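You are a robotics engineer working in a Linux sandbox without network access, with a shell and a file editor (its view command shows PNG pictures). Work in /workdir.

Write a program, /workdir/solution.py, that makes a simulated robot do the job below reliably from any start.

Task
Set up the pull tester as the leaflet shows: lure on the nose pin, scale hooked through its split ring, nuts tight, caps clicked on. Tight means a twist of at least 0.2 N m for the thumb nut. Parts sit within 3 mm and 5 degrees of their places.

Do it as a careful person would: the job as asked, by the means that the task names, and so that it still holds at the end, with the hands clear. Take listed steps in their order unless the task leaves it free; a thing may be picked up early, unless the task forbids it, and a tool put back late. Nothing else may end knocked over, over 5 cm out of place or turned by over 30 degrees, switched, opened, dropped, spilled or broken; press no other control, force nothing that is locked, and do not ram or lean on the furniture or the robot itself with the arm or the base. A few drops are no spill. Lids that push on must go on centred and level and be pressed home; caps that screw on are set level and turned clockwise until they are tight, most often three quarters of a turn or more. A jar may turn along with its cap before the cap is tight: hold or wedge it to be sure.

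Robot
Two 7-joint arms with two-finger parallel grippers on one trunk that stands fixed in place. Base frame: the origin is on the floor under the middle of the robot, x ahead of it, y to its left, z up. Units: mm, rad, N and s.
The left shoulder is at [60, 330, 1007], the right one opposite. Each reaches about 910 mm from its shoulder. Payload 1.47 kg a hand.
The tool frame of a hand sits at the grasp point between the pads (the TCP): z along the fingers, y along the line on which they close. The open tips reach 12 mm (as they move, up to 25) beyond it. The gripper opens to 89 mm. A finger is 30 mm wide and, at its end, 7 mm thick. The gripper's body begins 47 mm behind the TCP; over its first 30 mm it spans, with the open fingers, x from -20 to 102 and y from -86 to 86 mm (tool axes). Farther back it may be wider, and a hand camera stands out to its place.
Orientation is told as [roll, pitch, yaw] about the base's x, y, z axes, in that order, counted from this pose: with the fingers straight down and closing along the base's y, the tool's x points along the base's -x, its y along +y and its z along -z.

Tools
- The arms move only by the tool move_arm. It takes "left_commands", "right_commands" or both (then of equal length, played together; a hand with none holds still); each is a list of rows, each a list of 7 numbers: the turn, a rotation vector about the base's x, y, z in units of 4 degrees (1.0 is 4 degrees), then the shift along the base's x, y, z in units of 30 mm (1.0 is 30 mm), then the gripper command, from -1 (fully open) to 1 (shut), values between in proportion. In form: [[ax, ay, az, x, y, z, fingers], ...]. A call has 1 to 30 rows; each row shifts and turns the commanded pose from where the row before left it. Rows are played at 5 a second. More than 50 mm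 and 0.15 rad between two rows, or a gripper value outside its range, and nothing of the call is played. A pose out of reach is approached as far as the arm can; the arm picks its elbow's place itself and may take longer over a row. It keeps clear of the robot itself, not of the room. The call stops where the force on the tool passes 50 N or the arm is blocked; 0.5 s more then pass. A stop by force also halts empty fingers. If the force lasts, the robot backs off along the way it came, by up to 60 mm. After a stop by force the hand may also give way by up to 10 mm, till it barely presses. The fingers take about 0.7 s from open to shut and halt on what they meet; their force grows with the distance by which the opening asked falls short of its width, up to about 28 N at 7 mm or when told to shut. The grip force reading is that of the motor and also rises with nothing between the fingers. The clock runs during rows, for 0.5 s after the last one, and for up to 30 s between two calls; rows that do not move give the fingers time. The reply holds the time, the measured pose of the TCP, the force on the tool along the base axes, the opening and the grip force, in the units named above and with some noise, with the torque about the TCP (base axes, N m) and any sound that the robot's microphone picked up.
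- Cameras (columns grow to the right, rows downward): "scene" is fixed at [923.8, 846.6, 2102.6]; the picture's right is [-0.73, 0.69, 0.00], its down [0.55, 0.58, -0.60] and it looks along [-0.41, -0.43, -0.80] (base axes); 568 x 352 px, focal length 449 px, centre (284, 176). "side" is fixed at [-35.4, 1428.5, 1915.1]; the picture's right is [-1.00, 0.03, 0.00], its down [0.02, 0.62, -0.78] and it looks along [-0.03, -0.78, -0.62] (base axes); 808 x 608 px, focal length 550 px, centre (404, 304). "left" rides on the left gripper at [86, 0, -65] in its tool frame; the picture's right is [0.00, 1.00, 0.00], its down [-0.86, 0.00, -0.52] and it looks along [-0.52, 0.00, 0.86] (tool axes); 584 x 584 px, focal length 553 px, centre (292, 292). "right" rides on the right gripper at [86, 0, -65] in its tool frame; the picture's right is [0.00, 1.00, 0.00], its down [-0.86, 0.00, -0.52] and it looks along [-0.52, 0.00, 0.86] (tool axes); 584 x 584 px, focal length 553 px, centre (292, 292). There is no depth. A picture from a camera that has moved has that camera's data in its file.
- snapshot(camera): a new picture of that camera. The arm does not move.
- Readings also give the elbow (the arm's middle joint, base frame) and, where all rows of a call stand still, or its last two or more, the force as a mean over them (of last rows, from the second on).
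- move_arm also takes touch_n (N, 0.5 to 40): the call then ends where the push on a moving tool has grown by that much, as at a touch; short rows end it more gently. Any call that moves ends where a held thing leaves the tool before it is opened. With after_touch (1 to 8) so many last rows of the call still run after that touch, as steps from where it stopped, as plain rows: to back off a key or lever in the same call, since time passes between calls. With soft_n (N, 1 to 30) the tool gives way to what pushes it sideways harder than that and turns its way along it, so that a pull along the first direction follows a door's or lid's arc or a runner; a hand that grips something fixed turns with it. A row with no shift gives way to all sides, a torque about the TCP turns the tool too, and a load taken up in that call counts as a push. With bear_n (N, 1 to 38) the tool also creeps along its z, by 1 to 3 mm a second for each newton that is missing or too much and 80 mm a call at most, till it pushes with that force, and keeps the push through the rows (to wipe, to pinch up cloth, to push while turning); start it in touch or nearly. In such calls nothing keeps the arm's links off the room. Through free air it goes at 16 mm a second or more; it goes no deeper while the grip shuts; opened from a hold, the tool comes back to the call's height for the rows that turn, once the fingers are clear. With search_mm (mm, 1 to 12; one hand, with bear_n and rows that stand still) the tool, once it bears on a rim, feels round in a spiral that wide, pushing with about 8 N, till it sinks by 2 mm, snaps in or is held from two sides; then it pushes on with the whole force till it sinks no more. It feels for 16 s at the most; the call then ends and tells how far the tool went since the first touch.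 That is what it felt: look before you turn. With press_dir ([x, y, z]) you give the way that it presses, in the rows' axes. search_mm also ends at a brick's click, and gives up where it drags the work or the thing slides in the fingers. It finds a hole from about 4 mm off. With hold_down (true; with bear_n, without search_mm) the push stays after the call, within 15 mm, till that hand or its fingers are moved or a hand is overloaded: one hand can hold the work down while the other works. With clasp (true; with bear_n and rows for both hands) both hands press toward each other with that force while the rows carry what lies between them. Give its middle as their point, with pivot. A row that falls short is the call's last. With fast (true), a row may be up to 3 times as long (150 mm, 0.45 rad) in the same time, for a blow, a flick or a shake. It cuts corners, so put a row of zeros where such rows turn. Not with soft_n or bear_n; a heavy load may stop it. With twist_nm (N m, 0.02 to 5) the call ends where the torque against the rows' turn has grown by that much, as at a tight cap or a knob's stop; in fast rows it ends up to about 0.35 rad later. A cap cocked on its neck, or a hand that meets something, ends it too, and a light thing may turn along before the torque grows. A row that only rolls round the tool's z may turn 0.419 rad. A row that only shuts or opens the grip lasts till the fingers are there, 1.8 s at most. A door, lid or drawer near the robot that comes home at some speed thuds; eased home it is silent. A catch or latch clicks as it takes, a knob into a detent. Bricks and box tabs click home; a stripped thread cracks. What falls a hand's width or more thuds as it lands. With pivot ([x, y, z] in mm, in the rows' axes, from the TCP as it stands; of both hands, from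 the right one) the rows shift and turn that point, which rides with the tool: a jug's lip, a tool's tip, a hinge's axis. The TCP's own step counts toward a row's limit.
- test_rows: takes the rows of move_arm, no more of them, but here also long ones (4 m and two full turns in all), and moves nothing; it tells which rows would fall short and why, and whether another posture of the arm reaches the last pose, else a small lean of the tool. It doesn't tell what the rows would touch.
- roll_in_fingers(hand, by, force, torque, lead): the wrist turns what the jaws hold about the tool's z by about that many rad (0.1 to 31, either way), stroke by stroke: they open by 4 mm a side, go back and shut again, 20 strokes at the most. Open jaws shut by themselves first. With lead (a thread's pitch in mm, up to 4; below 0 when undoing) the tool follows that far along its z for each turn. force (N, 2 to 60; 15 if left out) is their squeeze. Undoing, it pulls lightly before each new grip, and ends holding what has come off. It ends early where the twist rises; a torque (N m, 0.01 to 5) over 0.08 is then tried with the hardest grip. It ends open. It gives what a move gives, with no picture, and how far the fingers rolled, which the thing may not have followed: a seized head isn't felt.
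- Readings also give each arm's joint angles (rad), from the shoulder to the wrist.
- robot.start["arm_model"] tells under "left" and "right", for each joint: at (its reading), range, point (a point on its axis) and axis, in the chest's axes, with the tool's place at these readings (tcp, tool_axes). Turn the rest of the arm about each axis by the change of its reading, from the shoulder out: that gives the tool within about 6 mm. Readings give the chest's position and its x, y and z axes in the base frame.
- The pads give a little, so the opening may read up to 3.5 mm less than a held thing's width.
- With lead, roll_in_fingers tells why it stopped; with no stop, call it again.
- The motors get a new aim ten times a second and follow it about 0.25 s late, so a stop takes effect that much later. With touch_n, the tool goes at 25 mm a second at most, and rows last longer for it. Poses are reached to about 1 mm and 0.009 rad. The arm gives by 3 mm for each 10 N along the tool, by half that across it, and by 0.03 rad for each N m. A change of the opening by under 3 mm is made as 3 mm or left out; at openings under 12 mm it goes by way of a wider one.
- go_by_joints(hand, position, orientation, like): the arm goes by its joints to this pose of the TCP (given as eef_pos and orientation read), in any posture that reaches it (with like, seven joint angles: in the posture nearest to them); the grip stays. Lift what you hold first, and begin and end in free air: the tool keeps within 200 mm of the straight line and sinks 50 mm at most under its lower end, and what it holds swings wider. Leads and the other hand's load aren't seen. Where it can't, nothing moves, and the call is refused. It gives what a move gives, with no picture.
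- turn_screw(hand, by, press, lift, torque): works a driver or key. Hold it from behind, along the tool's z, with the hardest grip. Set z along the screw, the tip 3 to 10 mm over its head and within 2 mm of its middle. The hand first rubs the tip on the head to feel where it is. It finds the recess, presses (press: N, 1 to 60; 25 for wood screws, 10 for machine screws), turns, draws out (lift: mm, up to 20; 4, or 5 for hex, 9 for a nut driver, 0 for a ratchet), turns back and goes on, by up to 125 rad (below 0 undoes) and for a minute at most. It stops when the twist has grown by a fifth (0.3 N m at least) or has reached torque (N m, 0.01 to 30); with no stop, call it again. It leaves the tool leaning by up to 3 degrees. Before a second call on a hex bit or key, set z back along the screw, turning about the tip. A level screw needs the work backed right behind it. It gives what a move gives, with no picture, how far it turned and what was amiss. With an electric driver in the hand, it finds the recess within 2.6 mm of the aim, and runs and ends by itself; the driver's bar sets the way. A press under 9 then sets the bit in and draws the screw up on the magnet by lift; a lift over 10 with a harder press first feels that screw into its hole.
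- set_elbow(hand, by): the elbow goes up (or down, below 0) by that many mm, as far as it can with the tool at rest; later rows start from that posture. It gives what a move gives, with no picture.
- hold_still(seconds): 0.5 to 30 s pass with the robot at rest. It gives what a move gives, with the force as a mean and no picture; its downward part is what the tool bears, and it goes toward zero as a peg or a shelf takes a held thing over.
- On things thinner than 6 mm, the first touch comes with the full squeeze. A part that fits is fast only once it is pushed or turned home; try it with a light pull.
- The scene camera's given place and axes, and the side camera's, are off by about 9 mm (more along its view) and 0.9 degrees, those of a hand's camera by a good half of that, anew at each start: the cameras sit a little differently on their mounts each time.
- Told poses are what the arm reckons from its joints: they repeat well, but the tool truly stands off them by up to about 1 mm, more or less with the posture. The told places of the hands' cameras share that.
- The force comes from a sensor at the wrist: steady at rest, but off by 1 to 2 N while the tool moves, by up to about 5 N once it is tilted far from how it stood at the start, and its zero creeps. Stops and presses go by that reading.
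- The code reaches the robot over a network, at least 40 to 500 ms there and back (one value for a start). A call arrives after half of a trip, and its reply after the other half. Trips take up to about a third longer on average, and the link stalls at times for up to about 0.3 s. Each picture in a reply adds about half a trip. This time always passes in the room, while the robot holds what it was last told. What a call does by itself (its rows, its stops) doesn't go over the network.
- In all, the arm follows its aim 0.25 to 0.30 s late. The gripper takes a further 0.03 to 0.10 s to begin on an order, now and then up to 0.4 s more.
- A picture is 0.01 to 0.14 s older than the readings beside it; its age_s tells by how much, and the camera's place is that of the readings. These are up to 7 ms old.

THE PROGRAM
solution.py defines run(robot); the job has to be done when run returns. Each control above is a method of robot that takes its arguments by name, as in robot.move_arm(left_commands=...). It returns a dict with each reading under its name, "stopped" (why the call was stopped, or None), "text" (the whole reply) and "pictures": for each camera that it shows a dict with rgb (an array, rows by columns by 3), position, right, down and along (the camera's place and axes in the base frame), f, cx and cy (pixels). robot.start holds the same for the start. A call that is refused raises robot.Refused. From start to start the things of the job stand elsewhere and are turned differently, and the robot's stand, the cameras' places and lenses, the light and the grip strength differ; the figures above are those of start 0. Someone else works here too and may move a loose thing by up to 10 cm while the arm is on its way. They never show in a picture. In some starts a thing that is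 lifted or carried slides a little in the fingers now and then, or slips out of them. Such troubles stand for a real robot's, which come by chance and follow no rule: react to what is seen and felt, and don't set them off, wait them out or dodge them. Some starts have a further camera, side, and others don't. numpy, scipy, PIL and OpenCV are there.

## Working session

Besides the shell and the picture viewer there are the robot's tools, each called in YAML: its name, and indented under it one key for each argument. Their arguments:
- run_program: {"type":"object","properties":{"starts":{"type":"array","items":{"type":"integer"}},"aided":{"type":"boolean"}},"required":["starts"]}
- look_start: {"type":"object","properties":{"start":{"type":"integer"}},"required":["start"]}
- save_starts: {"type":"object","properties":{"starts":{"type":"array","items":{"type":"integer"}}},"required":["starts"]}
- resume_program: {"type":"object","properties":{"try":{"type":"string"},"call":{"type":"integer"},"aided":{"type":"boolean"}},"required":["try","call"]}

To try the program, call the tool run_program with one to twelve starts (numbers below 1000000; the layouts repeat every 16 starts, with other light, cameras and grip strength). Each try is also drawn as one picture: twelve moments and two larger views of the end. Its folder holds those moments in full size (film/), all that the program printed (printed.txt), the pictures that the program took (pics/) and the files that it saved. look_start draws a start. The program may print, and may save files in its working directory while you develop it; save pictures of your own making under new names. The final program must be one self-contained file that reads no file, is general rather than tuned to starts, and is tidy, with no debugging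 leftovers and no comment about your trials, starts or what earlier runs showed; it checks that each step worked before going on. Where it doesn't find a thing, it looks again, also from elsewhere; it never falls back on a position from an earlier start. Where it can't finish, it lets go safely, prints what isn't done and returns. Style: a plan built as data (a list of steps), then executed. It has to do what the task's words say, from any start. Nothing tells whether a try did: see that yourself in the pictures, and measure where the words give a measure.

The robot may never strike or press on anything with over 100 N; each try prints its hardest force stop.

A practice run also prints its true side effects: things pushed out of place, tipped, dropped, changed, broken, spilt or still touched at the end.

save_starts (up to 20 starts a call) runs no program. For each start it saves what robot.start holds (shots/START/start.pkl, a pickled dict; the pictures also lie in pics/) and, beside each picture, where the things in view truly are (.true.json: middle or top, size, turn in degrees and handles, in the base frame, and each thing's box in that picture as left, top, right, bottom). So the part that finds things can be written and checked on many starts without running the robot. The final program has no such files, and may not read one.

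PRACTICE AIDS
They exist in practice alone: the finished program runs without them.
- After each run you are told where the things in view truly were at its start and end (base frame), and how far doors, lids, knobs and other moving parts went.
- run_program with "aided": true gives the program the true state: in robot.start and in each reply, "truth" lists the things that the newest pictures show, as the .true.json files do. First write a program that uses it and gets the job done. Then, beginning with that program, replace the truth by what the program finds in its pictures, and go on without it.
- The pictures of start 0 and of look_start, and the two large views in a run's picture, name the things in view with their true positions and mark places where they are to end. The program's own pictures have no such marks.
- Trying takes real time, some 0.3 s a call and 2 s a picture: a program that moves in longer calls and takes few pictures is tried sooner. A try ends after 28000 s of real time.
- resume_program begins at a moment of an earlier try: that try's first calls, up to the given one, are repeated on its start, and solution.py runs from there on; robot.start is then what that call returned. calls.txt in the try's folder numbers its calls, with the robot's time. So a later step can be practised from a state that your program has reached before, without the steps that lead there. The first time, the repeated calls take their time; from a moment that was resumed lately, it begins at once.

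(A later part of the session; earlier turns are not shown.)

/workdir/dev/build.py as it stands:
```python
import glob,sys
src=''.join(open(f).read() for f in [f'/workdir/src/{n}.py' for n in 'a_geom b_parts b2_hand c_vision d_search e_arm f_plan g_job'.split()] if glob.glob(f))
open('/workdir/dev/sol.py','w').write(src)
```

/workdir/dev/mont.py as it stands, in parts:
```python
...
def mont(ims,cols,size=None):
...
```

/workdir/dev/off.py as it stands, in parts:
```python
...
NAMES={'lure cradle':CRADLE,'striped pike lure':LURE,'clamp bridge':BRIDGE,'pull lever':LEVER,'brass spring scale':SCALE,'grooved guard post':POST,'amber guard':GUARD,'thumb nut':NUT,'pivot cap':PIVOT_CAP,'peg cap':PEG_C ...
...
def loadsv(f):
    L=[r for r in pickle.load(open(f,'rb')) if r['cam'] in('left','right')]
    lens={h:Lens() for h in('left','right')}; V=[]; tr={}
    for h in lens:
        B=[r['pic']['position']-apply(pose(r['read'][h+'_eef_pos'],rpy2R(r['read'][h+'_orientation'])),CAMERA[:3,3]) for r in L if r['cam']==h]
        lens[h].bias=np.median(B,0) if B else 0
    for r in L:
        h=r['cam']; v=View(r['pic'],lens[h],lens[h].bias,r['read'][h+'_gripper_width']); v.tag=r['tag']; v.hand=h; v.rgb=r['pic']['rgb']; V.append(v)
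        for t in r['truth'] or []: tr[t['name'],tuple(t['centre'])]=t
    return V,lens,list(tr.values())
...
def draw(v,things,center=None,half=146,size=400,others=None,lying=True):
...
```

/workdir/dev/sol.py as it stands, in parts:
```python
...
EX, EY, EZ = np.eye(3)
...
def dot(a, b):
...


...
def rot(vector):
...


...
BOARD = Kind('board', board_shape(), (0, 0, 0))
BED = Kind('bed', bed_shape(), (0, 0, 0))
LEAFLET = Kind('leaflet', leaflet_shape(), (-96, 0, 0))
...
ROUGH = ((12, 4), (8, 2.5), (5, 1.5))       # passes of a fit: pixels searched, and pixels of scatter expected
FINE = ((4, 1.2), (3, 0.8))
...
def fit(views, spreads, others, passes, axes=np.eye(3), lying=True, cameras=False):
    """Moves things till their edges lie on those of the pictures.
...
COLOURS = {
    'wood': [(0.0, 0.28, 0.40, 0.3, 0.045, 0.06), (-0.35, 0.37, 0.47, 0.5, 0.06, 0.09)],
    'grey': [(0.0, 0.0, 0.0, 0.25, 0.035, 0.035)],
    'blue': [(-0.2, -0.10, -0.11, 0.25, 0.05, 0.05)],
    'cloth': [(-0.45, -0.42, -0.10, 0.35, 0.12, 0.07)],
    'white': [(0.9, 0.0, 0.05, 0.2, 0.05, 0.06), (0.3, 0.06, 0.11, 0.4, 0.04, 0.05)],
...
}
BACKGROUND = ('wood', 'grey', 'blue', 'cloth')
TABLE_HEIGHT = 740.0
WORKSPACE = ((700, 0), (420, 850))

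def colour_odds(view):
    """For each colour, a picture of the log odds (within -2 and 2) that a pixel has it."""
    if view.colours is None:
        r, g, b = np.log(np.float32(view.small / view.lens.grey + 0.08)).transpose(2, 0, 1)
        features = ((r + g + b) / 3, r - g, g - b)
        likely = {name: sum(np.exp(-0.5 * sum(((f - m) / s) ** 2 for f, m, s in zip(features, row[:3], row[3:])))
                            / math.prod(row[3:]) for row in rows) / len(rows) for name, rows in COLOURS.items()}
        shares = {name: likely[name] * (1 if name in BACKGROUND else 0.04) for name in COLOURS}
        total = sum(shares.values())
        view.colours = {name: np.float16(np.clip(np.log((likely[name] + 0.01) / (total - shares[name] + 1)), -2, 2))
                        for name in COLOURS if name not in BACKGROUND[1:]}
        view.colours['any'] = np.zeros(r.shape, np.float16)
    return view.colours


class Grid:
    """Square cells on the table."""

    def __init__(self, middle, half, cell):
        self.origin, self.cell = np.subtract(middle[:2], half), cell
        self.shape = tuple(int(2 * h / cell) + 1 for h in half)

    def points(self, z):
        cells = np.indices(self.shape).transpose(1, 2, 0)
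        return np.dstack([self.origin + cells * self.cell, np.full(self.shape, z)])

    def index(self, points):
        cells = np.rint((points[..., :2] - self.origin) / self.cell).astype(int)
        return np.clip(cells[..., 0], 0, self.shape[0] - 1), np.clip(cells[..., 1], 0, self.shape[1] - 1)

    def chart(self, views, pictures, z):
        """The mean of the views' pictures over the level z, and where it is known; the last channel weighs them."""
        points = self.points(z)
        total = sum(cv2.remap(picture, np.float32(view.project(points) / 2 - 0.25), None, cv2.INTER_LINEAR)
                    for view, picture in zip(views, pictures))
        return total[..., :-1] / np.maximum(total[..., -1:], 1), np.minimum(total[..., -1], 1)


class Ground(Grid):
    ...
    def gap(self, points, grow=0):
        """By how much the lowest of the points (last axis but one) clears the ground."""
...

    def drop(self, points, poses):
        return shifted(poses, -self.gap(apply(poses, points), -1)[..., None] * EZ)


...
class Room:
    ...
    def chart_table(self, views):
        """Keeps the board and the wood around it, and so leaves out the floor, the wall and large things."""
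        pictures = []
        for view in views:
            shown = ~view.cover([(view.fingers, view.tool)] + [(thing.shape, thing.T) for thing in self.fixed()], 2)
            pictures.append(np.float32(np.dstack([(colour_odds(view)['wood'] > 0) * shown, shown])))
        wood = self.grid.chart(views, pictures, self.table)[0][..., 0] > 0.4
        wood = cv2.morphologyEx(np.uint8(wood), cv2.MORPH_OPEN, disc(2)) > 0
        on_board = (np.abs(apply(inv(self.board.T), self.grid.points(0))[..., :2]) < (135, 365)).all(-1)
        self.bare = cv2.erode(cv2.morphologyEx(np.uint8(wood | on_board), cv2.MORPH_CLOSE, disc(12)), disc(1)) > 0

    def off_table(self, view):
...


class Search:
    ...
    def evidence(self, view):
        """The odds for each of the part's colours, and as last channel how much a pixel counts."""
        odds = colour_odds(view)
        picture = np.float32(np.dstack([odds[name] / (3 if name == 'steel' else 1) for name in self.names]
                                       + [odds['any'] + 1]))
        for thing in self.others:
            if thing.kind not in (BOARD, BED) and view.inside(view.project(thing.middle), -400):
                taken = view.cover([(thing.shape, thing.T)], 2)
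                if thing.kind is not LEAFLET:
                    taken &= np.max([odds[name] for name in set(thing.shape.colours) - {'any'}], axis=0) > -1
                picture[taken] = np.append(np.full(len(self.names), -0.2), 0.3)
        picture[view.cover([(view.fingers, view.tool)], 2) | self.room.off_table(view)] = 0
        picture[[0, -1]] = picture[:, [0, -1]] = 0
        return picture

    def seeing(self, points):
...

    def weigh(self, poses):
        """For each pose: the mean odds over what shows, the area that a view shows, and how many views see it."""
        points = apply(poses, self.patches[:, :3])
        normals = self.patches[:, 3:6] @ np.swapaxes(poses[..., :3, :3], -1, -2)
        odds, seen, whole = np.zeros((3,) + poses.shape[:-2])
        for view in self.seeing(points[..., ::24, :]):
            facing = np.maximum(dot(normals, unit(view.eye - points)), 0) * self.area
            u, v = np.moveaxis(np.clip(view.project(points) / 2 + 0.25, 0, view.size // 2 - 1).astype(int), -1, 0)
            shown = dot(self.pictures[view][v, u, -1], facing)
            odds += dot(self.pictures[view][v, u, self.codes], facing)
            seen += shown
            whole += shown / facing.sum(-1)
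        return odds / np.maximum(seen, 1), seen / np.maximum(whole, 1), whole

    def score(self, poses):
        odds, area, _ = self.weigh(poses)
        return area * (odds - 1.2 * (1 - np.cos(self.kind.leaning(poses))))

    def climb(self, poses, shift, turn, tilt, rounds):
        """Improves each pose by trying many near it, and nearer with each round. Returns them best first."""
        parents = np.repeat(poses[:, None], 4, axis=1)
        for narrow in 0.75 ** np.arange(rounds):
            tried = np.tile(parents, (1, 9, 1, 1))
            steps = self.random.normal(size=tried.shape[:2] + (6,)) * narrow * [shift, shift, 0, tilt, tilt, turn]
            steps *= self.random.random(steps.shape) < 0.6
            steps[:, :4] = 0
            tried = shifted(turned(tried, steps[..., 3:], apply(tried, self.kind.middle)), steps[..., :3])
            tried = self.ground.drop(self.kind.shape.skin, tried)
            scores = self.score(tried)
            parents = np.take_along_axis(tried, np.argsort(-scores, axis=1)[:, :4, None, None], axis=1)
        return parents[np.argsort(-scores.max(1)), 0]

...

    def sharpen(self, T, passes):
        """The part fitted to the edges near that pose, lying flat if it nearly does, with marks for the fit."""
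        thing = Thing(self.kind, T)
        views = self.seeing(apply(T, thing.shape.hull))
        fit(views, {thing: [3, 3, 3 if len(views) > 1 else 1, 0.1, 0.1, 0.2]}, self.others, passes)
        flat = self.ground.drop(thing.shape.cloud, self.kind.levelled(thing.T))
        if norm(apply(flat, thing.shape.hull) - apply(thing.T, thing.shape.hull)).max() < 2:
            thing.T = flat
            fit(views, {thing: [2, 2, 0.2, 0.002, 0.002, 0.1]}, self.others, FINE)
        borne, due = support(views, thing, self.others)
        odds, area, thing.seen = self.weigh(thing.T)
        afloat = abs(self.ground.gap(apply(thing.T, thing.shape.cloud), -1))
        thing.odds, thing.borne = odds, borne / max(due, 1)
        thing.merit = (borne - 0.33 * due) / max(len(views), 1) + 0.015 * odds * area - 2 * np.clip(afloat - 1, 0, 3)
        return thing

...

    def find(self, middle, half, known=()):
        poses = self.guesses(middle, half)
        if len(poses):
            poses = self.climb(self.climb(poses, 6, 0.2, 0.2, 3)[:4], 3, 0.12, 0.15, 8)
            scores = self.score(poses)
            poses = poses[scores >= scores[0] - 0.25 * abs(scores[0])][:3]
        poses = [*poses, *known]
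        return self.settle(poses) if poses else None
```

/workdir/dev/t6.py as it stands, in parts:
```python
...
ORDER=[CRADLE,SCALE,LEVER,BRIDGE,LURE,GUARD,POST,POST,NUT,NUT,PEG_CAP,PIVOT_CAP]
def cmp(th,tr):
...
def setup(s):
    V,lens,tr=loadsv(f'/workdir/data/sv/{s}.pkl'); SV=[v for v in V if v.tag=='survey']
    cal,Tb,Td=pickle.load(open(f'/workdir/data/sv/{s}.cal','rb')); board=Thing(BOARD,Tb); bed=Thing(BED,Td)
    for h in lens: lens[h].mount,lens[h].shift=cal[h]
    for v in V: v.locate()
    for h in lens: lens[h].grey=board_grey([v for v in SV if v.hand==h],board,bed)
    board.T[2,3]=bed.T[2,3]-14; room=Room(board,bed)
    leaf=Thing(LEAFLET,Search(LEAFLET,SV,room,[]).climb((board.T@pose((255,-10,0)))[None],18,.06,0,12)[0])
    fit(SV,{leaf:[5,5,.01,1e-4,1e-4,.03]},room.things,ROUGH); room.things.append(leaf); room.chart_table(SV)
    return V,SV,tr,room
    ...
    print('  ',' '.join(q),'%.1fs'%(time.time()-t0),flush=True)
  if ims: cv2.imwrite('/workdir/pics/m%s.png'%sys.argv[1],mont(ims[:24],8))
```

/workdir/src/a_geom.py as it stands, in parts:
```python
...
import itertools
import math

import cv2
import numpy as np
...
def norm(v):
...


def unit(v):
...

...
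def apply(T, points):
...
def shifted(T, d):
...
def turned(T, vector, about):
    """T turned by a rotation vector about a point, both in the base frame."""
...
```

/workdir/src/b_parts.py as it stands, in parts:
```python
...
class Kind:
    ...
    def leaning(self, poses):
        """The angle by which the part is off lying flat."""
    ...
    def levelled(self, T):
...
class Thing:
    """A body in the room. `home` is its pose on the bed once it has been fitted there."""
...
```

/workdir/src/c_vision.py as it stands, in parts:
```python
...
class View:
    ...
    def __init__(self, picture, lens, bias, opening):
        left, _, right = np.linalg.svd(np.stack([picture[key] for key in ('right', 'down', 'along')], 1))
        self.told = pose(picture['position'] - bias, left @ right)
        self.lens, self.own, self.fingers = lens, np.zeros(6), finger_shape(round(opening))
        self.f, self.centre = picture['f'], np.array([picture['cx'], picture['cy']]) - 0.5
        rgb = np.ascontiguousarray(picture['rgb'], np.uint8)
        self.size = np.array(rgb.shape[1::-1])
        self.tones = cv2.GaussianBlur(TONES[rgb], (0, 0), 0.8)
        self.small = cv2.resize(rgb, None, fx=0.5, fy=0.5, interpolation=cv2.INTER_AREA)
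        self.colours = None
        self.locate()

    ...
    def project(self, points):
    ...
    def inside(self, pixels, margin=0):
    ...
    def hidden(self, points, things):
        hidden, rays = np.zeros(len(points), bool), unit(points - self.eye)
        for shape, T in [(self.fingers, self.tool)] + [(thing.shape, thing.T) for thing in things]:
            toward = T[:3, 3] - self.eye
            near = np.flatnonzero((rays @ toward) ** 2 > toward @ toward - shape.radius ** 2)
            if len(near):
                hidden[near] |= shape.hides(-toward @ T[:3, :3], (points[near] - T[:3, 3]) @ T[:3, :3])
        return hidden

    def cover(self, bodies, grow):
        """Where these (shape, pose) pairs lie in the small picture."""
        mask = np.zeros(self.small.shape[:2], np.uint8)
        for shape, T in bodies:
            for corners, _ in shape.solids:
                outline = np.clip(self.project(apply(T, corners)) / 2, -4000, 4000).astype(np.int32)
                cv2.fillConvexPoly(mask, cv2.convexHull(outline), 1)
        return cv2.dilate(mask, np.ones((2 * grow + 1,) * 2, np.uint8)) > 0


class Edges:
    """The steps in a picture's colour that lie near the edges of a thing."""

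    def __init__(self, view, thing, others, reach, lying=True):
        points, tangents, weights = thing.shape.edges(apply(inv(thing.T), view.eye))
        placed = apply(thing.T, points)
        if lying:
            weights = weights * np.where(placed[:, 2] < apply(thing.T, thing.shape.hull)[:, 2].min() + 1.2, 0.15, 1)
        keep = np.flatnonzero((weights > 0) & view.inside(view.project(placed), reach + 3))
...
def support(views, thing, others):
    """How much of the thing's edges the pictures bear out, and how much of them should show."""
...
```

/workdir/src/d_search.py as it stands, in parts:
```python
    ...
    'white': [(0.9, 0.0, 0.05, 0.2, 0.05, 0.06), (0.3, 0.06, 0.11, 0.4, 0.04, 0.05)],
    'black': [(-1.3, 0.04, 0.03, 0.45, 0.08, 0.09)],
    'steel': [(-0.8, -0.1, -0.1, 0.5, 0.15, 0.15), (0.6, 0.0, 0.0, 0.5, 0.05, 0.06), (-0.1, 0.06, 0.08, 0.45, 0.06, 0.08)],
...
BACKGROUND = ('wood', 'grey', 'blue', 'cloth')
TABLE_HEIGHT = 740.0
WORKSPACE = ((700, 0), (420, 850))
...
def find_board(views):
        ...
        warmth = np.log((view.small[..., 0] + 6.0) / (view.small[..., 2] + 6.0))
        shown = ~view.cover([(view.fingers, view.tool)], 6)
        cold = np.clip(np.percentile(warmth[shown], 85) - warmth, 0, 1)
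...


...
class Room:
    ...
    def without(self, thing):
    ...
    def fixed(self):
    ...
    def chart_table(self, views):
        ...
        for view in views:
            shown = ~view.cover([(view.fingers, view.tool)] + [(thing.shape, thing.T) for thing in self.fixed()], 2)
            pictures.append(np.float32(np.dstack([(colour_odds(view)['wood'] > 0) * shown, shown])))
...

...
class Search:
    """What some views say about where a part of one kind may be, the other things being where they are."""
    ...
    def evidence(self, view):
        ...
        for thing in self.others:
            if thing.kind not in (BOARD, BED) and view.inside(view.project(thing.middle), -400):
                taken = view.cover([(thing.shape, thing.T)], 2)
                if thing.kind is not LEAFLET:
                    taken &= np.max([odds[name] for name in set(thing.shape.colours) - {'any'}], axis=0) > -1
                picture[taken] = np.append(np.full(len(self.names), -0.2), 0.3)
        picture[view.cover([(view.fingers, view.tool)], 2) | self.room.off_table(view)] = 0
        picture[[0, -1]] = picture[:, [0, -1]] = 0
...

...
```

View /workdir/pics/m.png

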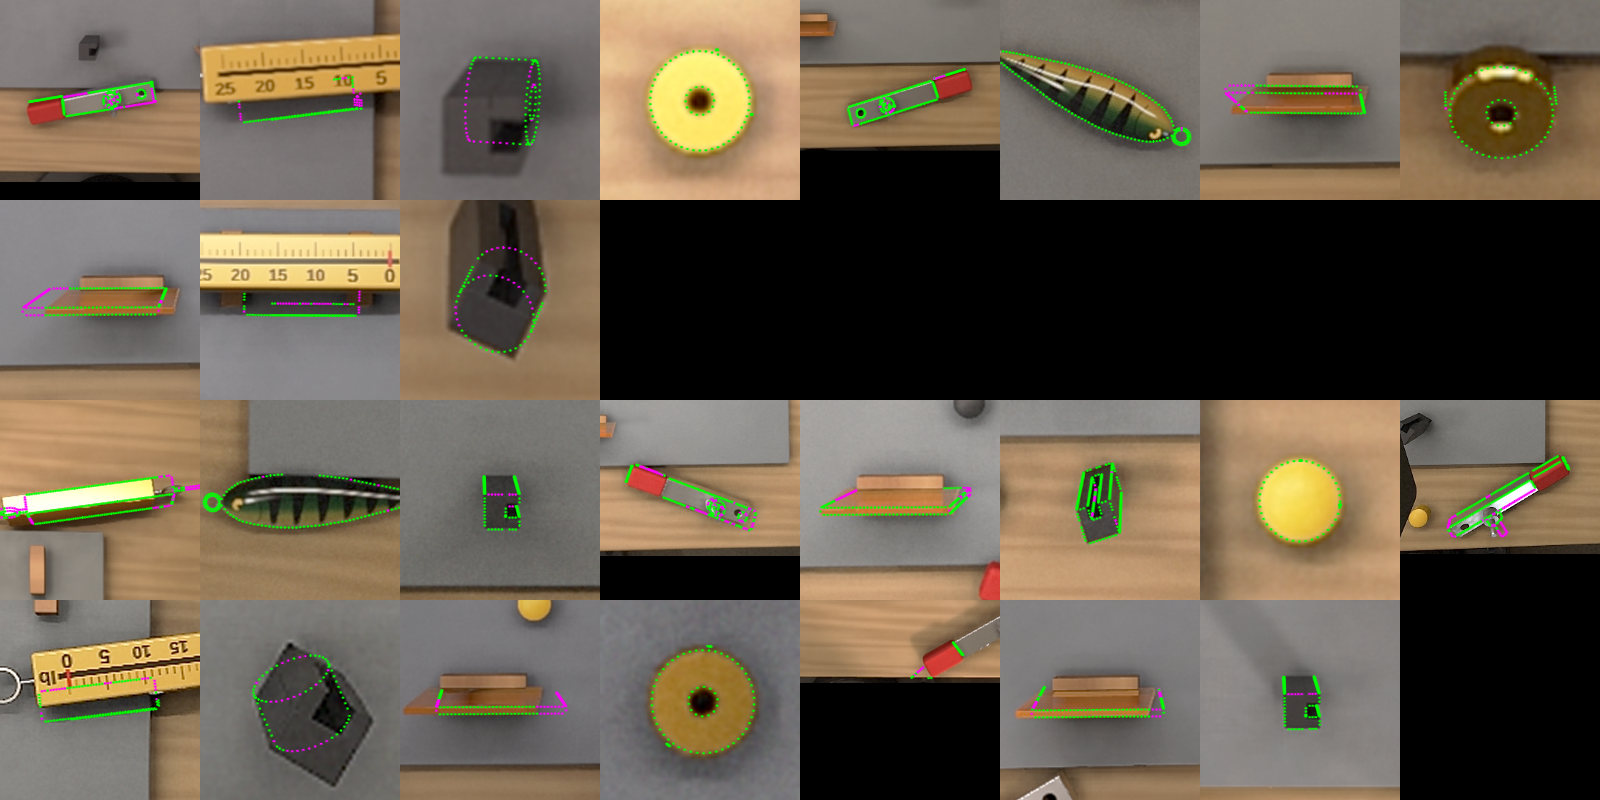

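```bash
cd /workdir; cat > dev/ed.py <<'E'
def sub(f,a,b):
    f='/workdir/src/'+f+'.py'; s=open(f).read(); assert s.count(a)==1,(f,s.count(a),a); open(f,'w').write(s.replace(a,b))
def between(f,a,b,new):
    f='/workdir/src/'+f+'.py'; s=open(f).read(); assert s.count(a)==1,(f,s.count(a),a); i=s.index(a); j=s.index(b,i+1) if b else len(s); open(f,'w').write(s[:i]+new+s[j:])
E
cd dev; python3 - <<'E'
from ed import *
f='d_search'
sub(f,'''                taken = view.cover([(thing.shape, thing.T)], 2)
                if thing.kind is not LEAFLET:
                    taken &= np.max([odds[name] for name in set(thing.shape.colours) - {'any'}], axis=0) > -1
                picture[taken] = np.append(np.full(len(self.names), -0.2), 0.3)
''','''                picture[view.cover([(thing.shape, thing.T)], 2)] = np.append(np.full(len(self.names), -0.1), 0.2)
''')
between(f,"    def weigh(self","    def climb(",'''    def weigh(self, poses):
        """For each pose: the mean odds over what shows, the area that a view shows, and the share that is seen."""
        points = apply(poses, self.patches[:, :3])
        normals = self.patches[:, 3:6] @ np.swapaxes(poses[..., :3, :3], -1, -2)
        odds, area, looks = np.zeros((3,) + points.shape[:-1])
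        for view in self.seeing(points[..., ::24, :]):
            facing = np.maximum(dot(normals, unit(view.eye - points)), 0) * self.area
            u, v = np.moveaxis(np.clip(view.project(points) / 2 + 0.25, 0, view.size // 2 - 1).astype(int), -1, 0)
            counts = self.pictures[view][v, u, -1]
            odds += self.pictures[view][v, u, self.codes] * facing
            area += counts * facing
            looks += counts
        odds, area = dot(odds, 1 / np.maximum(looks, 1)), dot(area, 1 / np.maximum(looks, 1))
        return odds / np.maximum(area, 1), area, np.minimum(looks, 1).mean(-1)

    def score(self, poses):
        odds, area, _ = self.weigh(poses)
        return np.sqrt(area) * (odds - 1 + np.cos(self.kind.leaning(poses)))

''')
sub(f,'''    def drop(self, points, poses):
        return shifted(poses, -self.gap(apply(poses, points), -1)[..., None] * EZ)''','''    def drop(self, points, poses, grow=-4):
        return shifted(poses, -self.gap(apply(poses, points), grow)[..., None] * EZ)''')
sub(f,"self.kind.levelled(thing.T))","self.kind.levelled(thing.T), -1)")
sub(f,"        afloat = abs(self.ground.gap(apply(thing.T, thing.shape.cloud), -1))\n","        cloud = apply(thing.T, thing.shape.cloud)\n        afloat = max(self.ground.gap(cloud, -1), -self.ground.gap(cloud, -4))\n")
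sub(f,"poses[scores >= scores[0] - 0.25 * abs(scores[0])][:3]","poses[scores >= scores[0] - 0.3 * abs(scores[0])]")
E
python3 build.py; (timeout 500 python3 t6.py 0 1 2 3 > /tmp/a.txt 2>&1 & sleep 2; timeout 500 python3 t6.py 4 6 7 9 10 > /tmp/b.txt 2>&1; wait); cat /tmp/a.txt /tmp/b.txt; cd ../pics; python3 -c "
import cv2,numpy as np
a,b=cv2.imread('m0.png'),cv2.imread('m4.png'); cv2.imwrite('m.png',np.vstack([a,b]))"
```

```text
== 0 leaf [-1.6 -0.9  0.3] tilt 0/0 dyaw -0 1.5
   lever [5.4 2.3 3.8] tilt 14/16 dyaw -3
   thumb nut [-0.3  0.3  1.5] tilt 7/0 dyaw 0
  MISSING thumb nut
   peg cap [-1.6  0.4  1.6] tilt 8/0 dyaw 0
   cra 2.0/0.70 sca 1.5/0.71 lev 0.7/0.47 bri 1.8/0.66 lur 1.0/0.65 gua 1.2/0.56 pos 1.7/0.65 pos 1.7/0.58 thu 1.3/0.76 peg 1.8/0.72 piv 1.0/0.64 10.6s
== 1 leaf [ 0.  -0.2  0.1] tilt 0/0 dyaw -0 2.6
   guard [-4.8 -3.8  0.6] tilt 8/0 dyaw 0
   thumb nut [ 1.   0.5 -1.2] tilt 7/0 dyaw 0
  MISSING pivot cap
   cra 1.8/0.66 sca 1.4/0.73 lev 0.7/0.65 bri 1.9/0.72 lur 1.2/0.54 gua 1.2/0.56 pos 0.8/0.68 pos 1.8/0.63 thu 1.2/0.75 thu 1.6/0.58 peg 1.8/0.74 11.3s
== 2 leaf [0.2 0.  0.4] tilt 0/0 dyaw -0 1.3
   lever [2.7 1.2 0.7] tilt 13/0 dyaw 1
   lure [0.2 0.3 1.7] tilt 10/0 dyaw -0
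   cra 2.0/0.75 sca 1.4/0.65 lev 0.5/0.62 bri 1.7/0.65 lur 0.9/0.68 gua 1.1/0.59 pos 1.9/0.63 pos 1.7/0.63 thu 1.7/0.69 thu 1.4/0.66 peg 1.6/0.71 piv 1.4/0.71 10.3s
== 3 leaf [ 2.7 -1.5  0. ] tilt 0/0 dyaw -1 1.5
   post [225.7 -78.2  -3.5] tilt 93/0 dyaw -154
   pivot cap [ -17.7 -114.6    1.2] tilt 17/0 dyaw 0
   cra 1.9/0.76 sca 1.4/0.67 lev 0.7/0.66 bri 1.8/0.71 lur 0.9/0.65 gua 1.0/0.59 pos 1.9/0.63 pos 1.3/0.60 thu 1.4/0.79 thu 1.4/0.74 peg 1.5/0.74 piv 1.6/0.34 10.1s
== 4 leaf [ 2.3  2.2 -0.6] tilt 0/0 dyaw 2 2.9
   scale [  4.2 -16.8  -5.6] tilt 92/90 dyaw 0
   lever [ 13.6   4.4 -11.2] tilt 84/0 dyaw 31
   lure [-1.  -0.1 -0.1] tilt 6/16 dyaw 0
   thumb nut [-257.7 -354.7   -4.3] tilt 90/0 dyaw 0
  MISSING peg cap
   cra 2.0/0.74 sca 0.8/0.52 lev 0.5/0.43 bri 1.8/0.69 lur 1.1/0.59 gua 1.0/0.55 pos 0.6/0.67 pos 1.9/0.62 thu 1.5/0.77 thu 0.7/0.32 piv 1.4/0.71 11.0s
== 6 leaf [-0.7  6.3 -0. ] tilt 0/0 dyaw 0 2.7
   lever [ 5.1  0.7 11. ] tilt 11/9 dyaw -0
   post [0.5 0.3 3.2] tilt 1/0 dyaw -0
   peg cap [ 0.4  0.3 -0.9] tilt 6/0 dyaw 0
   cra 1.8/0.74 sca 1.2/0.70 lev 0.7/0.41 bri 1.7/0.72 lur 1.0/0.67 gua 1.0/0.60 pos 1.2/0.70 pos 1.5/0.67 thu 1.7/0.71 thu 1.4/0.76 peg 1.9/0.76 piv 1.2/0.73 14.1s
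== 7 leaf [0.7 0.1 0.5] tilt 0/0 dyaw -0 1.3
   lever [-3.2 -2.8 -9.7] tilt 99/32 dyaw 159
   cra 1.9/0.77 sca 1.4/0.76 lev 0.6/0.55 bri 1.7/0.76 lur 1.3/0.65 gua 0.8/0.62 pos 1.9/0.64 pos 1.7/0.65 thu 1.5/0.81 thu 1.5/0.70 peg 1.7/0.75 piv 0.7/0.78 10.4s
== 9 leaf [ 1.4 -0.8 -1.2] tilt 0/0 dyaw -1 1.2
   lever [3.4 1.4 1.2] tilt 5/0 dyaw -1
   bridge [-1.1  3.2 -1.1] tilt 74/90 dyaw 0
   guard [-0.8 -0.1 -3. ] tilt 1/0 dyaw -0
   cra 2.0/0.72 sca 1.5/0.69 lev 0.7/0.47 bri 1.4/0.48 lur 1.3/0.59 gua 0.8/0.56 pos 1.9/0.62 pos 1.9/0.60 thu 1.5/0.79 thu 1.3/0.75 peg 1.5/0.74 piv 0.5/0.72 10.5s
== 10 leaf [ 2.5  1.9 -0.3] tilt 0/0 dyaw 1 1.8
   lever [-66.7  69.2  -5.8] tilt 82/0 dyaw 153
   post [-0.4  0.3 -3.5] tilt 1/0 dyaw 2
   cra 1.9/0.76 sca 1.2/0.71 lev 1.5/0.37 bri 1.8/0.70 lur 0.9/0.72 gua 1.1/0.58 pos 1.8/0.77 pos 1.6/0.67 thu 1.5/0.81 thu 1.1/0.82 peg 1.8/0.70 piv 1.6/0.72 11.4s
```

View /workdir/pics/m.png

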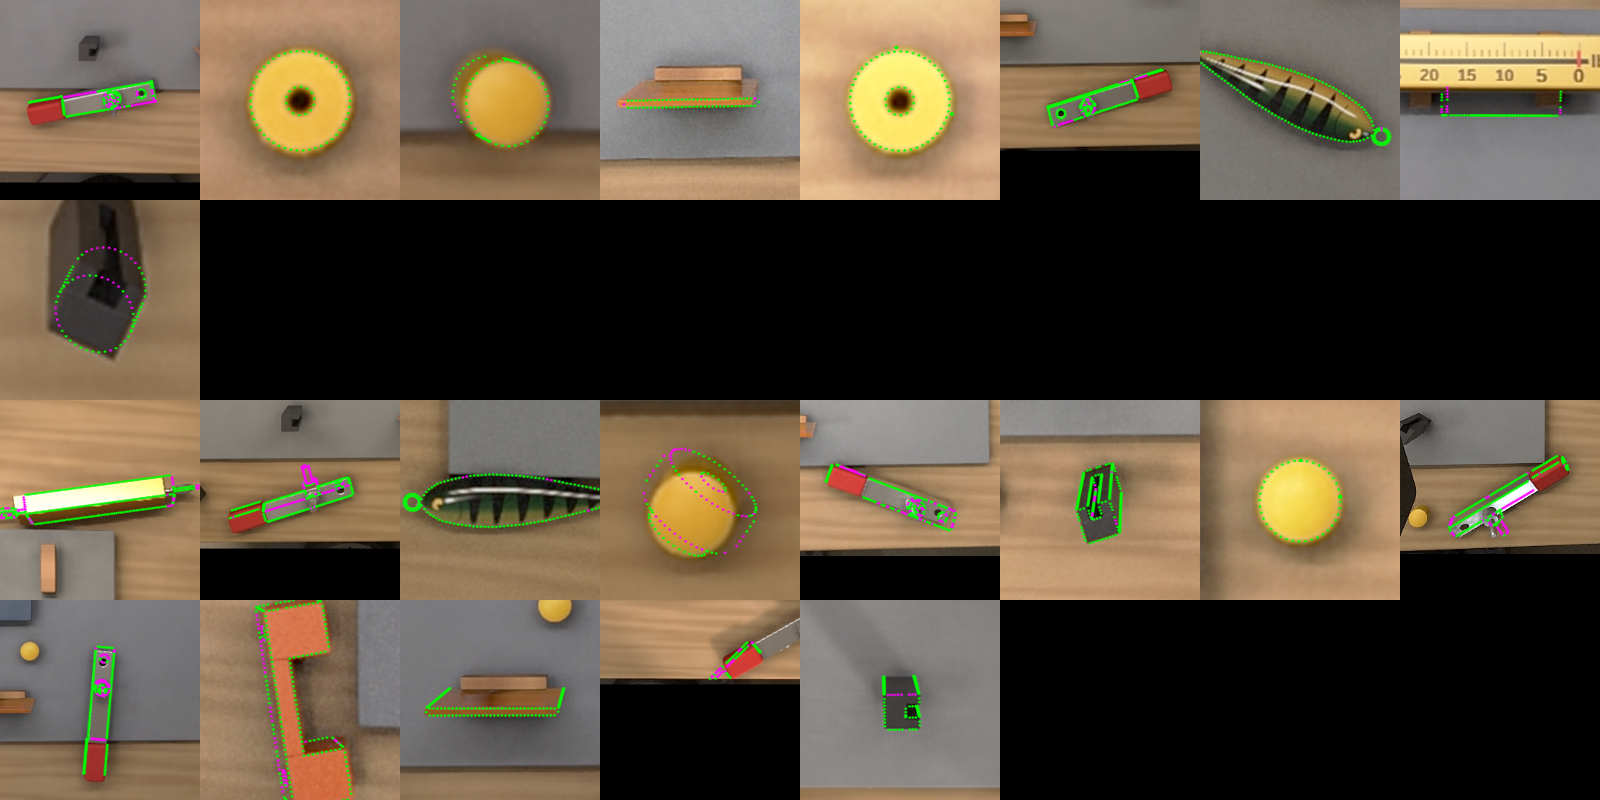

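```bash
cd /workdir/dev; python3 - <<'E'
from ed import *
f='d_search'
between(f,"def colour_odds(view):","class Grid:",'''def colour_odds(view, room):
    """For each colour, a picture of the log odds (within -2 and 2) that a pixel has it."""
    if view.colours is None:
        r, g, b = np.log(np.float32(view.small / view.lens.grey + 0.08)).transpose(2, 0, 1)
        features = ((r + g + b) / 3, r - g, g - b)
        likely = {name: sum(np.exp(-0.5 * sum(((f - m) / s) ** 2 for f, m, s in zip(features, row[:3], row[3:])))
                            / math.prod(row[3:]) for row in rows) / len(rows) for name, rows in COLOURS.items()}
        board, bed = (np.float32(view.cover([(thing.shape, thing.T)], 2)) for thing in (room.board, room.bed))
        common = {'wood': 1, 'grey': board, 'blue': bed, 'cloth': 0.3 * (1 - board)}
        shares = {name: likely[name] * common.get(name, 0.04) for name in COLOURS}
        total = sum(shares.values())
        view.colours = {name: np.float16(np.clip(np.log((likely[name] + 0.01) / (total - shares[name] + 1)), -2, 2))
                        for name in COLOURS}
        view.colours['any'] = np.zeros(r.shape, np.float16)
    return view.colours


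''')
sub(f,"BACKGROUND = ('wood', 'grey', 'blue', 'cloth')\n","")
sub(f,"colour_odds(view)['wood']","colour_odds(view, self)['wood']")
sub(f,"odds = colour_odds(view)\n","odds = colour_odds(view, self.room)\n")
sub(f,'''        picture = np.float32(np.dstack([odds[name] / (3 if name == 'steel' else 1) for name in self.names]
                                       + [odds['any'] + 1]))
''','''        picture = np.float32(np.dstack([odds[name] for name in self.names] + [odds['any'] + 1]))
''')
between(f,"    def sharpen(self","    def find(",'''    def rested(self, T):
        """The pose that the part tips into from this one, its middle staying over the same spot."""
        turns = np.arange(13) * 2.4
        ways = np.column_stack([np.cos(turns), np.sin(turns), 0 * turns]) * (turns > 0)[:, None]
        angle = 0.06
        for _ in range(30):
            tried = self.ground.drop(self.kind.shape.cloud, turned(T, angle * ways, apply(T, self.kind.middle)), -1)
            best = (apply(tried, self.kind.middle)[:, 2] + 0.02 * (turns > 0)).argmin()
            T, angle, ways = tried[best], angle * (1 if best else 0.5), ways @ rot(0.3 * EZ)
            if angle < 0.01:
                break
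        return T

    def sharpen(self, T, passes, resting):
        """The part fitted to the edges near that pose, with marks for the fit."""
        thing = Thing(self.kind, self.rested(self.kind.levelled(T)) if resting else T)
        views = self.seeing(apply(T, thing.shape.hull))
        flat = resting and self.kind.leaning(thing.T) < 0.04
        if flat:
            thing.T = self.ground.drop(thing.shape.cloud, self.kind.levelled(thing.T), -1)
        rise, tilt = (0.2, 0.002) if flat else (0.7, 0.04) if resting else (2, 0.1)
        fit(views, {thing: [3, 3, rise, tilt, tilt, 0.2]}, self.others, passes)
        borne, due = support(views, thing, self.others)
        odds, area, thing.seen = self.weigh(thing.T)
        cloud = apply(thing.T, thing.shape.cloud)
        afloat = max(self.ground.gap(cloud, -1), -self.ground.gap(cloud, -4))
        thing.odds, thing.borne = odds, borne / max(due, 1)
        thing.merit = (((1 + 0.06 * resting) * borne - 0.33 * due) / max(len(views), 1) + 0.015 * odds * area
                       - 2 * np.clip(afloat - 1, 0, 3) + 2 * thing.T[2, 2])
        return thing

    def settle(self, poses):
        """The best of these poses and of their twins, or None if it does not look like the part."""
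        merit = operator.attrgetter('merit')
        best = max((self.sharpen(T, ROUGH[1:] + FINE, resting) for T in poses for resting in (False, True)), key=merit)
        tilted = self.kind.leaning(best.T) > 0.04
        best = max([best] + [self.sharpen(best.T @ twin, ROUGH[1:] + FINE, not tilted) for twin in self.kind.twins], key=merit)
        best = max([best] + [self.sharpen(best.T, ROUGH[2:] + FINE, resting) for resting in (False, True)], key=merit)
        return best if best.odds > 0.3 and best.borne > 0.25 else None

''')
sub('a_geom',"import math\n","import math\nimport operator\n")
E
python3 build.py; (timeout 500 python3 t6.py 0 1 2 3 > /tmp/a.txt 2>&1 & sleep 2; timeout 500 python3 t6.py 4 6 7 9 10 > /tmp/b.txt 2>&1; wait); cat /tmp/a.txt /tmp/b.txt
cat > v2.py <<'E'
from t6 import *
ims=[]
for s,name,idx in [(0,'thumb nut',None),(4,'thumb nut',None),(1,'pivot cap',0),(3,'grooved guard post',None)]:
    V,SV,tr,room=setup(s)
    for t in [t for t in tr if t['name']==name]:
        c=np.array(t['centre']); col={'thumb nut':'brass'}.get(name,'black'); print(s,name,c)
        for v in sorted(SV,key=lambda v:norm(v.project(c)-292))[:2]:
            u=v.project(c); o=np.uint8(np.clip(colour_odds(v,room)[col]*60.+128,0,255)); o=np.dstack([o]*3); o[room.off_table(v),0]=255
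            ims+=[cv2.resize(cv2.getRectSubPix(v.rgb[...,::-1].copy(),(100,100),tuple(u)),(160,160)),cv2.resize(cv2.getRectSubPix(o,(50,50),tuple(u/2)),(160,160))]
cv2.imwrite('/workdir/pics/m.png',mont(ims,8))
E
python3 v2.py
```

```text
== 0 leaf [-1.7 -0.9  0.3] tilt 0/0 dyaw -0 1.8
  MISSING thumb nut
   cra 2.0/0.70 sca 1.5/0.71 lev 1.2/0.57 bri 1.8/0.66 lur 1.0/0.65 gua 1.3/0.55 pos 1.7/0.65 pos 1.6/0.59 thu 1.4/0.76 peg 1.6/0.70 piv 1.3/0.64 13.8s
== 1 leaf [ 2.3 -1.5  0.1] tilt 0/0 dyaw -1 1.6
   guard [-4.7 -3.9  1. ] tilt 8/0 dyaw 1
   cra 1.8/0.66 sca 1.4/0.73 lev 1.2/0.64 bri 1.8/0.72 lur 1.2/0.54 gua 1.1/0.56 pos 0.8/0.68 pos 1.8/0.63 thu 1.3/0.75 thu 1.6/0.58 peg 1.7/0.74 piv 0.8/0.79 13.3s
== 2 leaf [0.1 0.2 0.4] tilt 0/0 dyaw -0 1.2
   lure [0.2 0.5 1.4] tilt 8/0 dyaw -0
   cra 2.0/0.75 sca 1.4/0.65 lev 1.4/0.62 bri 1.7/0.65 lur 0.8/0.68 gua 1.2/0.59 pos 1.9/0.63 pos 1.7/0.63 thu 1.6/0.69 thu 1.5/0.66 peg 1.7/0.71 piv 1.4/0.71 12.4s
== 3 leaf [ 2.8 -1.5  0. ] tilt 0/0 dyaw -1 1.3
   lure [ 1.5 -1.8  7.2] tilt 17/0 dyaw -6
   cra 1.9/0.76 sca 1.4/0.67 lev 1.2/0.65 bri 1.8/0.71 lur 1.0/0.61 gua 1.1/0.59 pos 1.9/0.63 pos 0.6/0.67 thu 1.4/0.79 thu 1.4/0.74 peg 1.6/0.74 piv 0.9/0.76 13.7s
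== 4 leaf [-0.5  0.6 -0.6] tilt 0/0 dyaw 1 2.4
   lure [-1.2 -0.2 -1.4] tilt 2/16 dyaw -0
   thumb nut [-257.6 -354.8   -4.1] tilt 90/0 dyaw 0
  MISSING peg cap
   cra 2.0/0.74 sca 0.9/0.67 lev 1.3/0.49 bri 1.8/0.69 lur 1.1/0.58 gua 1.1/0.54 pos 0.6/0.67 pos 1.9/0.62 thu 1.4/0.77 thu 0.7/0.34 piv 1.5/0.71 14.6s
== 6 leaf [-0.4  0.4 -0. ] tilt 0/0 dyaw 0 1.5
   cra 1.8/0.74 sca 1.2/0.70 lev 1.4/0.62 bri 1.7/0.72 lur 1.1/0.67 gua 1.0/0.60 pos 1.2/0.69 pos 1.5/0.67 thu 1.7/0.71 thu 1.4/0.76 peg 1.8/0.76 piv 1.2/0.73 14.9s
== 7 leaf [ 3.3 -1.   0.5] tilt 0/0 dyaw -1 1.3
   lever [ 8.1  5.2 -2.7] tilt 13/32 dyaw -0
   pivot cap [2.4 1.5 1.6] tilt 88/0 dyaw 0
   cra 1.9/0.77 sca 1.4/0.76 lev 1.7/0.48 bri 1.7/0.76 lur 1.3/0.65 gua 0.8/0.61 pos 1.9/0.64 pos 1.7/0.65 thu 1.5/0.82 thu 1.5/0.70 peg 1.7/0.75 piv 0.9/0.57 12.4s
== 9 leaf [-1.3  0.6 -1.2] tilt 0/0 dyaw -0 1.3
   cra 2.0/0.72 sca 1.4/0.64 lev 1.2/0.64 bri 1.6/0.65 lur 1.4/0.59 gua 1.0/0.56 pos 1.9/0.63 pos 1.9/0.60 thu 1.5/0.79 thu 1.4/0.75 peg 1.5/0.74 piv 0.8/0.72 16.2s
== 10 leaf [ 2.5  1.9 -0.3] tilt 0/0 dyaw 1 1.9
   lever [ 11.3   6.  -13.9] tilt 85/0 dyaw 18
   cra 1.9/0.76 sca 1.2/0.74 lev 1.2/0.40 bri 1.8/0.70 lur 0.7/0.72 gua 1.0/0.64 pos 1.8/0.77 pos 1.8/0.68 thu 1.6/0.81 thu 1.1/0.82 peg 1.8/0.72 piv 1.6/0.72 13.1s
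0 thumb nut [663. 309. 757.]
0 thumb nut [739. 356. 747.]
4 thumb nut [759. 311. 757.]
4 thumb nut [607. 401. 757.]
1 pivot cap [ 856. -270.  748.]
3 grooved guard post [625. -10. 780.]
3 grooved guard post [ 536. -218.  770.]
```

View /workdir/pics/m.png

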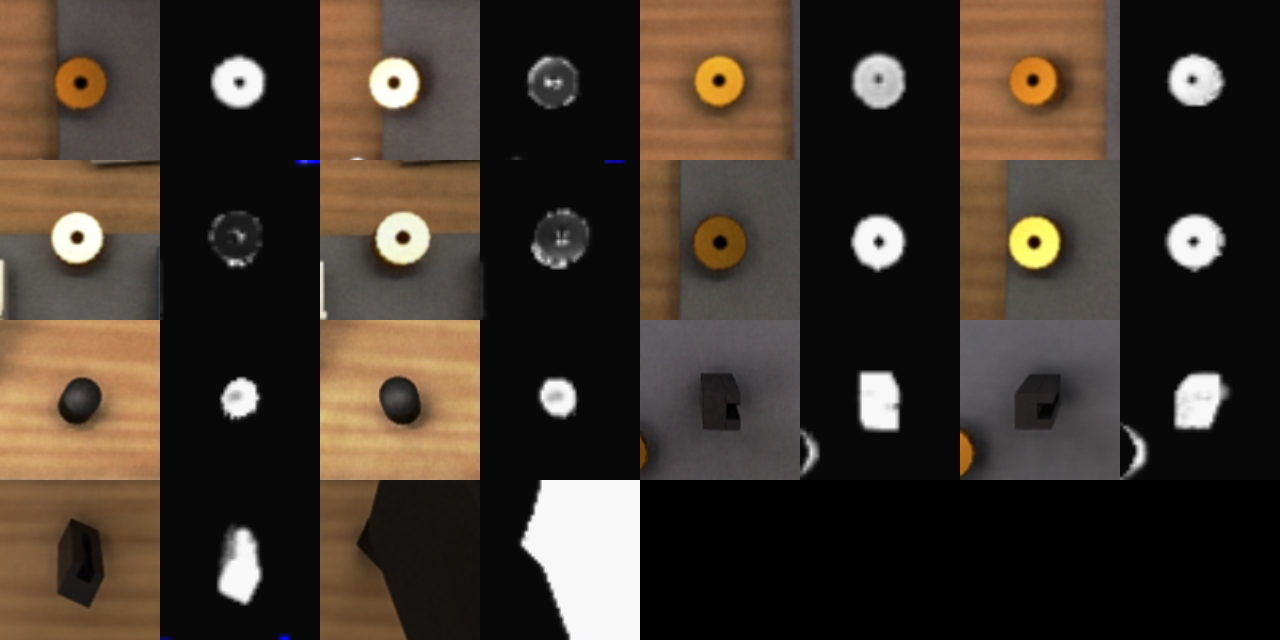

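```bash
cd /workdir/dev; python3 - <<'E'
from ed import *
f='d_search'
sub(f,"'black': [(-1.3, 0.04, 0.03, 0.45, 0.08, 0.09)],","'black': [(-1.3, 0.04, 0.03, 0.45, 0.08, 0.09), (-1.4, 0.17, 0.19, 0.35, 0.07, 0.08)],")
sub(f,"        view.colours['any'] = np.zeros(r.shape, np.float16)\n","""        for name in SHINY:
            view.colours[name][(view.small.min(-1) > 175) & (r + g + b > 1.5) & (view.colours[name] < 1)] = 1
        view.colours['any'] = np.zeros(r.shape, np.float16)
""")
sub(f,"TABLE_HEIGHT = ","SHINY = ('brass', 'dial', 'steel')\nTABLE_HEIGHT = ")
sub(f,'''            if thing.kind not in (BOARD, BED) and view.inside(view.project(thing.middle), -400):
                picture[view.cover([(thing.shape, thing.T)], 2)] = np.append(np.full(len(self.names), -0.1), 0.2)
''','''            if view.inside(view.project(thing.middle), -400):
                solids = thing.shape.solids[thing.kind in (BOARD, BED):]
                picture[view.cover([(solids, thing.T)], 2)] = np.append(np.full(len(self.names), -0.1), 0.2)
''')
s=open('/workdir/src/d_search.py').read()
s=s.replace("view.cover([(view.fingers, view.tool)], 6)","view.fingers(6)").replace("view.cover([(view.fingers, view.tool)], 2)","view.fingers(2)")
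s=s.replace("np.float32(view.cover([(thing.shape, thing.T)], 2))","np.float32(view.cover(thing.shape.solids, thing.T, 2))")
s=s.replace("view.cover([(solids, thing.T)], 2)","view.cover(solids, thing.T, 2)")
s=s.replace("shown = ~view.cover([(view.fingers, view.tool)] + [(thing.shape, thing.T) for thing in self.fixed()], 2)","shown = ~np.any([view.fingers(2)] + [view.cover(thing.shape.solids, thing.T, 2) for thing in self.fixed()], 0)")
open('/workdir/src/d_search.py','w').write(s)
f='c_vision'
between(f,"    def cover(self","class Edges",'''    def cover(self, solids, T, grow):
        """Where these solids lie in the small picture."""
        mask = np.zeros(self.small.shape[:2], np.uint8)
        for corners, _ in solids:
            outline = np.clip(self.project(apply(T, corners)) / 2, -4000, 4000).astype(np.int32)
            cv2.fillConvexPoly(mask, cv2.convexHull(outline), 1)
        return cv2.dilate(mask, np.ones((2 * grow + 1,) * 2, np.uint8)) > 0

    def fingers(self, grow):
        return self.cover(self.hand.solids, self.tool, grow)


''')
sub(f,"self.lens, self.own, self.fingers = lens","self.lens, self.own, self.hand = lens")
sub(f,"[(self.fingers, self.tool)]","[(self.hand, self.tool)]")
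s=open('off.py').read().replace("v.hand=h;","v.side=h;"); open('off.py','w').write(s)
s=open('t6.py').read().replace("v.hand==h","v.side==h"); open('t6.py','w').write(s)
E
cat > t7.py <<'E'
from t6 import *
ims=[]
for s in sys.argv[1:]:
    t0=time.time(); V,SV,tr,room=setup(s); print('==',s)
    for k in ORDER:
        th=Search(k,SV,room,room.things).find(room.board.T[:3,3],(270,560))
        if th is None: print('  MISSING',k.name); continue
        room.things.append(th); txt,bad=cmp(th,tr)
        if bad: print('   survey',k.name,txt)
    q=[]
    for th in room.things[3:]:
        W=[v for v in V if v.tag in NAMES and NAMES[v.tag] is th.kind and norm(v.project(th.middle)-292)<60]
        if not W: continue
        t1=time.time(); n=Search(th.kind,W,room,room.without(th)).find(th.middle,(40,40),[th.T])
        if n is None: print('  lost',th.kind.name); continue
        txt,bad=cmp(n,tr); q.append('%s%d %.1f/%.2f'%(th.kind.name[:3],len(W),n.odds,n.borne))
        if bad: print('   close',len(W),th.kind.name,txt,'%.1fs'%(time.time()-t1)); ims+=[draw(v,[n],n.middle,max(50,n.shape.radius*2),200,room.things) for v in W]
    print('  ',' '.join(q))
if ims: cv2.imwrite('/workdir/pics/m%s.png'%sys.argv[1],mont(ims[:24],8))
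E
python3 build.py; (timeout 500 python3 t7.py 0 1 2 3 > /tmp/a.txt 2>&1 & sleep 2; timeout 500 python3 t7.py 4 6 7 9 10 > /tmp/b.txt 2>&1; wait); cat /tmp/a.txt /tmp/b.txt
```

```text
== 0
  MISSING guard
   survey post [-0.7  0.   0.6] tilt 0/0 dyaw 89
   cra1 2.0/0.75 sca1 1.1/0.64 lev1 1.6/0.63 bri1 1.6/0.73 lur1 1.3/0.68 pos1 0.8/0.61 pos1 1.2/0.66 thu1 1.3/0.72
== 1
  MISSING guard
   sca1 1.0/0.70 bri1 1.7/0.72 pos1 1.9/0.75 pos1 1.1/0.60
== 2
   survey scale [ 3.6 -2.6 -0.6] tilt 68/7 dyaw 1
   survey lure [0.2 0.5 1.4] tilt 8/0 dyaw -0
  MISSING guard
   cra1 1.9/0.74 sca1 1.5/0.68 lev1 1.6/0.62 lur1 1.5/0.72 pos1 1.9/0.67 pos1 1.3/0.60 peg1 1.3/0.70 piv1 1.7/0.67
== 3
  MISSING guard
   cra1 1.9/0.79 sca1 0.9/0.66 lev1 1.2/0.63 bri1 1.6/0.75 pos1 0.9/0.69 pos1 1.8/0.73 thu1 1.2/0.80 thu1 1.3/0.81
== 4
   survey lure [-1.2 -0.2 -1.2] tilt 1/16 dyaw -0
  MISSING guard
   close 1 post [ 0.7 -0.3 -0. ] tilt 0/0 dyaw -92 0.6s
   cra1 1.9/0.75 sca1 1.6/0.65 lev1 1.0/0.64 pos1 1.5/0.68 pos1 1.1/0.60 thu1 1.3/0.78 piv1 1.7/0.69
== 6
  MISSING guard
   cra1 1.9/0.78 sca1 1.4/0.70 lev1 1.4/0.57 bri1 1.7/0.75 lur1 1.2/0.78 pos1 1.8/0.63 pos1 0.8/0.71 thu1 0.8/0.80 piv1 1.0/0.71
== 7
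   survey lever [-3.2 -2.8 -9.8] tilt 99/32 dyaw 159
  MISSING guard
   survey post [-2.6  0.5  0.9] tilt 0/0 dyaw -116
   close 1 lever [ 0.9  9.5 -1.1] tilt 0/32 dyaw 1 0.5s
   lev1 1.2/0.38 bri1 1.7/0.71 lur1 1.4/0.77 pos1 0.9/0.65 pos1 1.5/0.75
== 9
  MISSING guard
   close 1 scale [-0.5  0.4 -3.3] tilt 88/90 dyaw 0 0.5s
   sca1 1.7/0.67 lev1 1.1/0.66 lur1 1.1/0.64 pos1 1.1/0.61 pos1 1.0/0.62 thu1 1.3/0.78 peg1 1.6/0.70
== 10
  MISSING guard
   cra1 1.9/0.77 lev1 1.7/0.75 lur1 1.1/0.78 pos1 1.3/0.76 pos1 1.5/0.72 thu1 1.4/0.79 peg1 1.2/0.70 piv1 1.8/0.69
```

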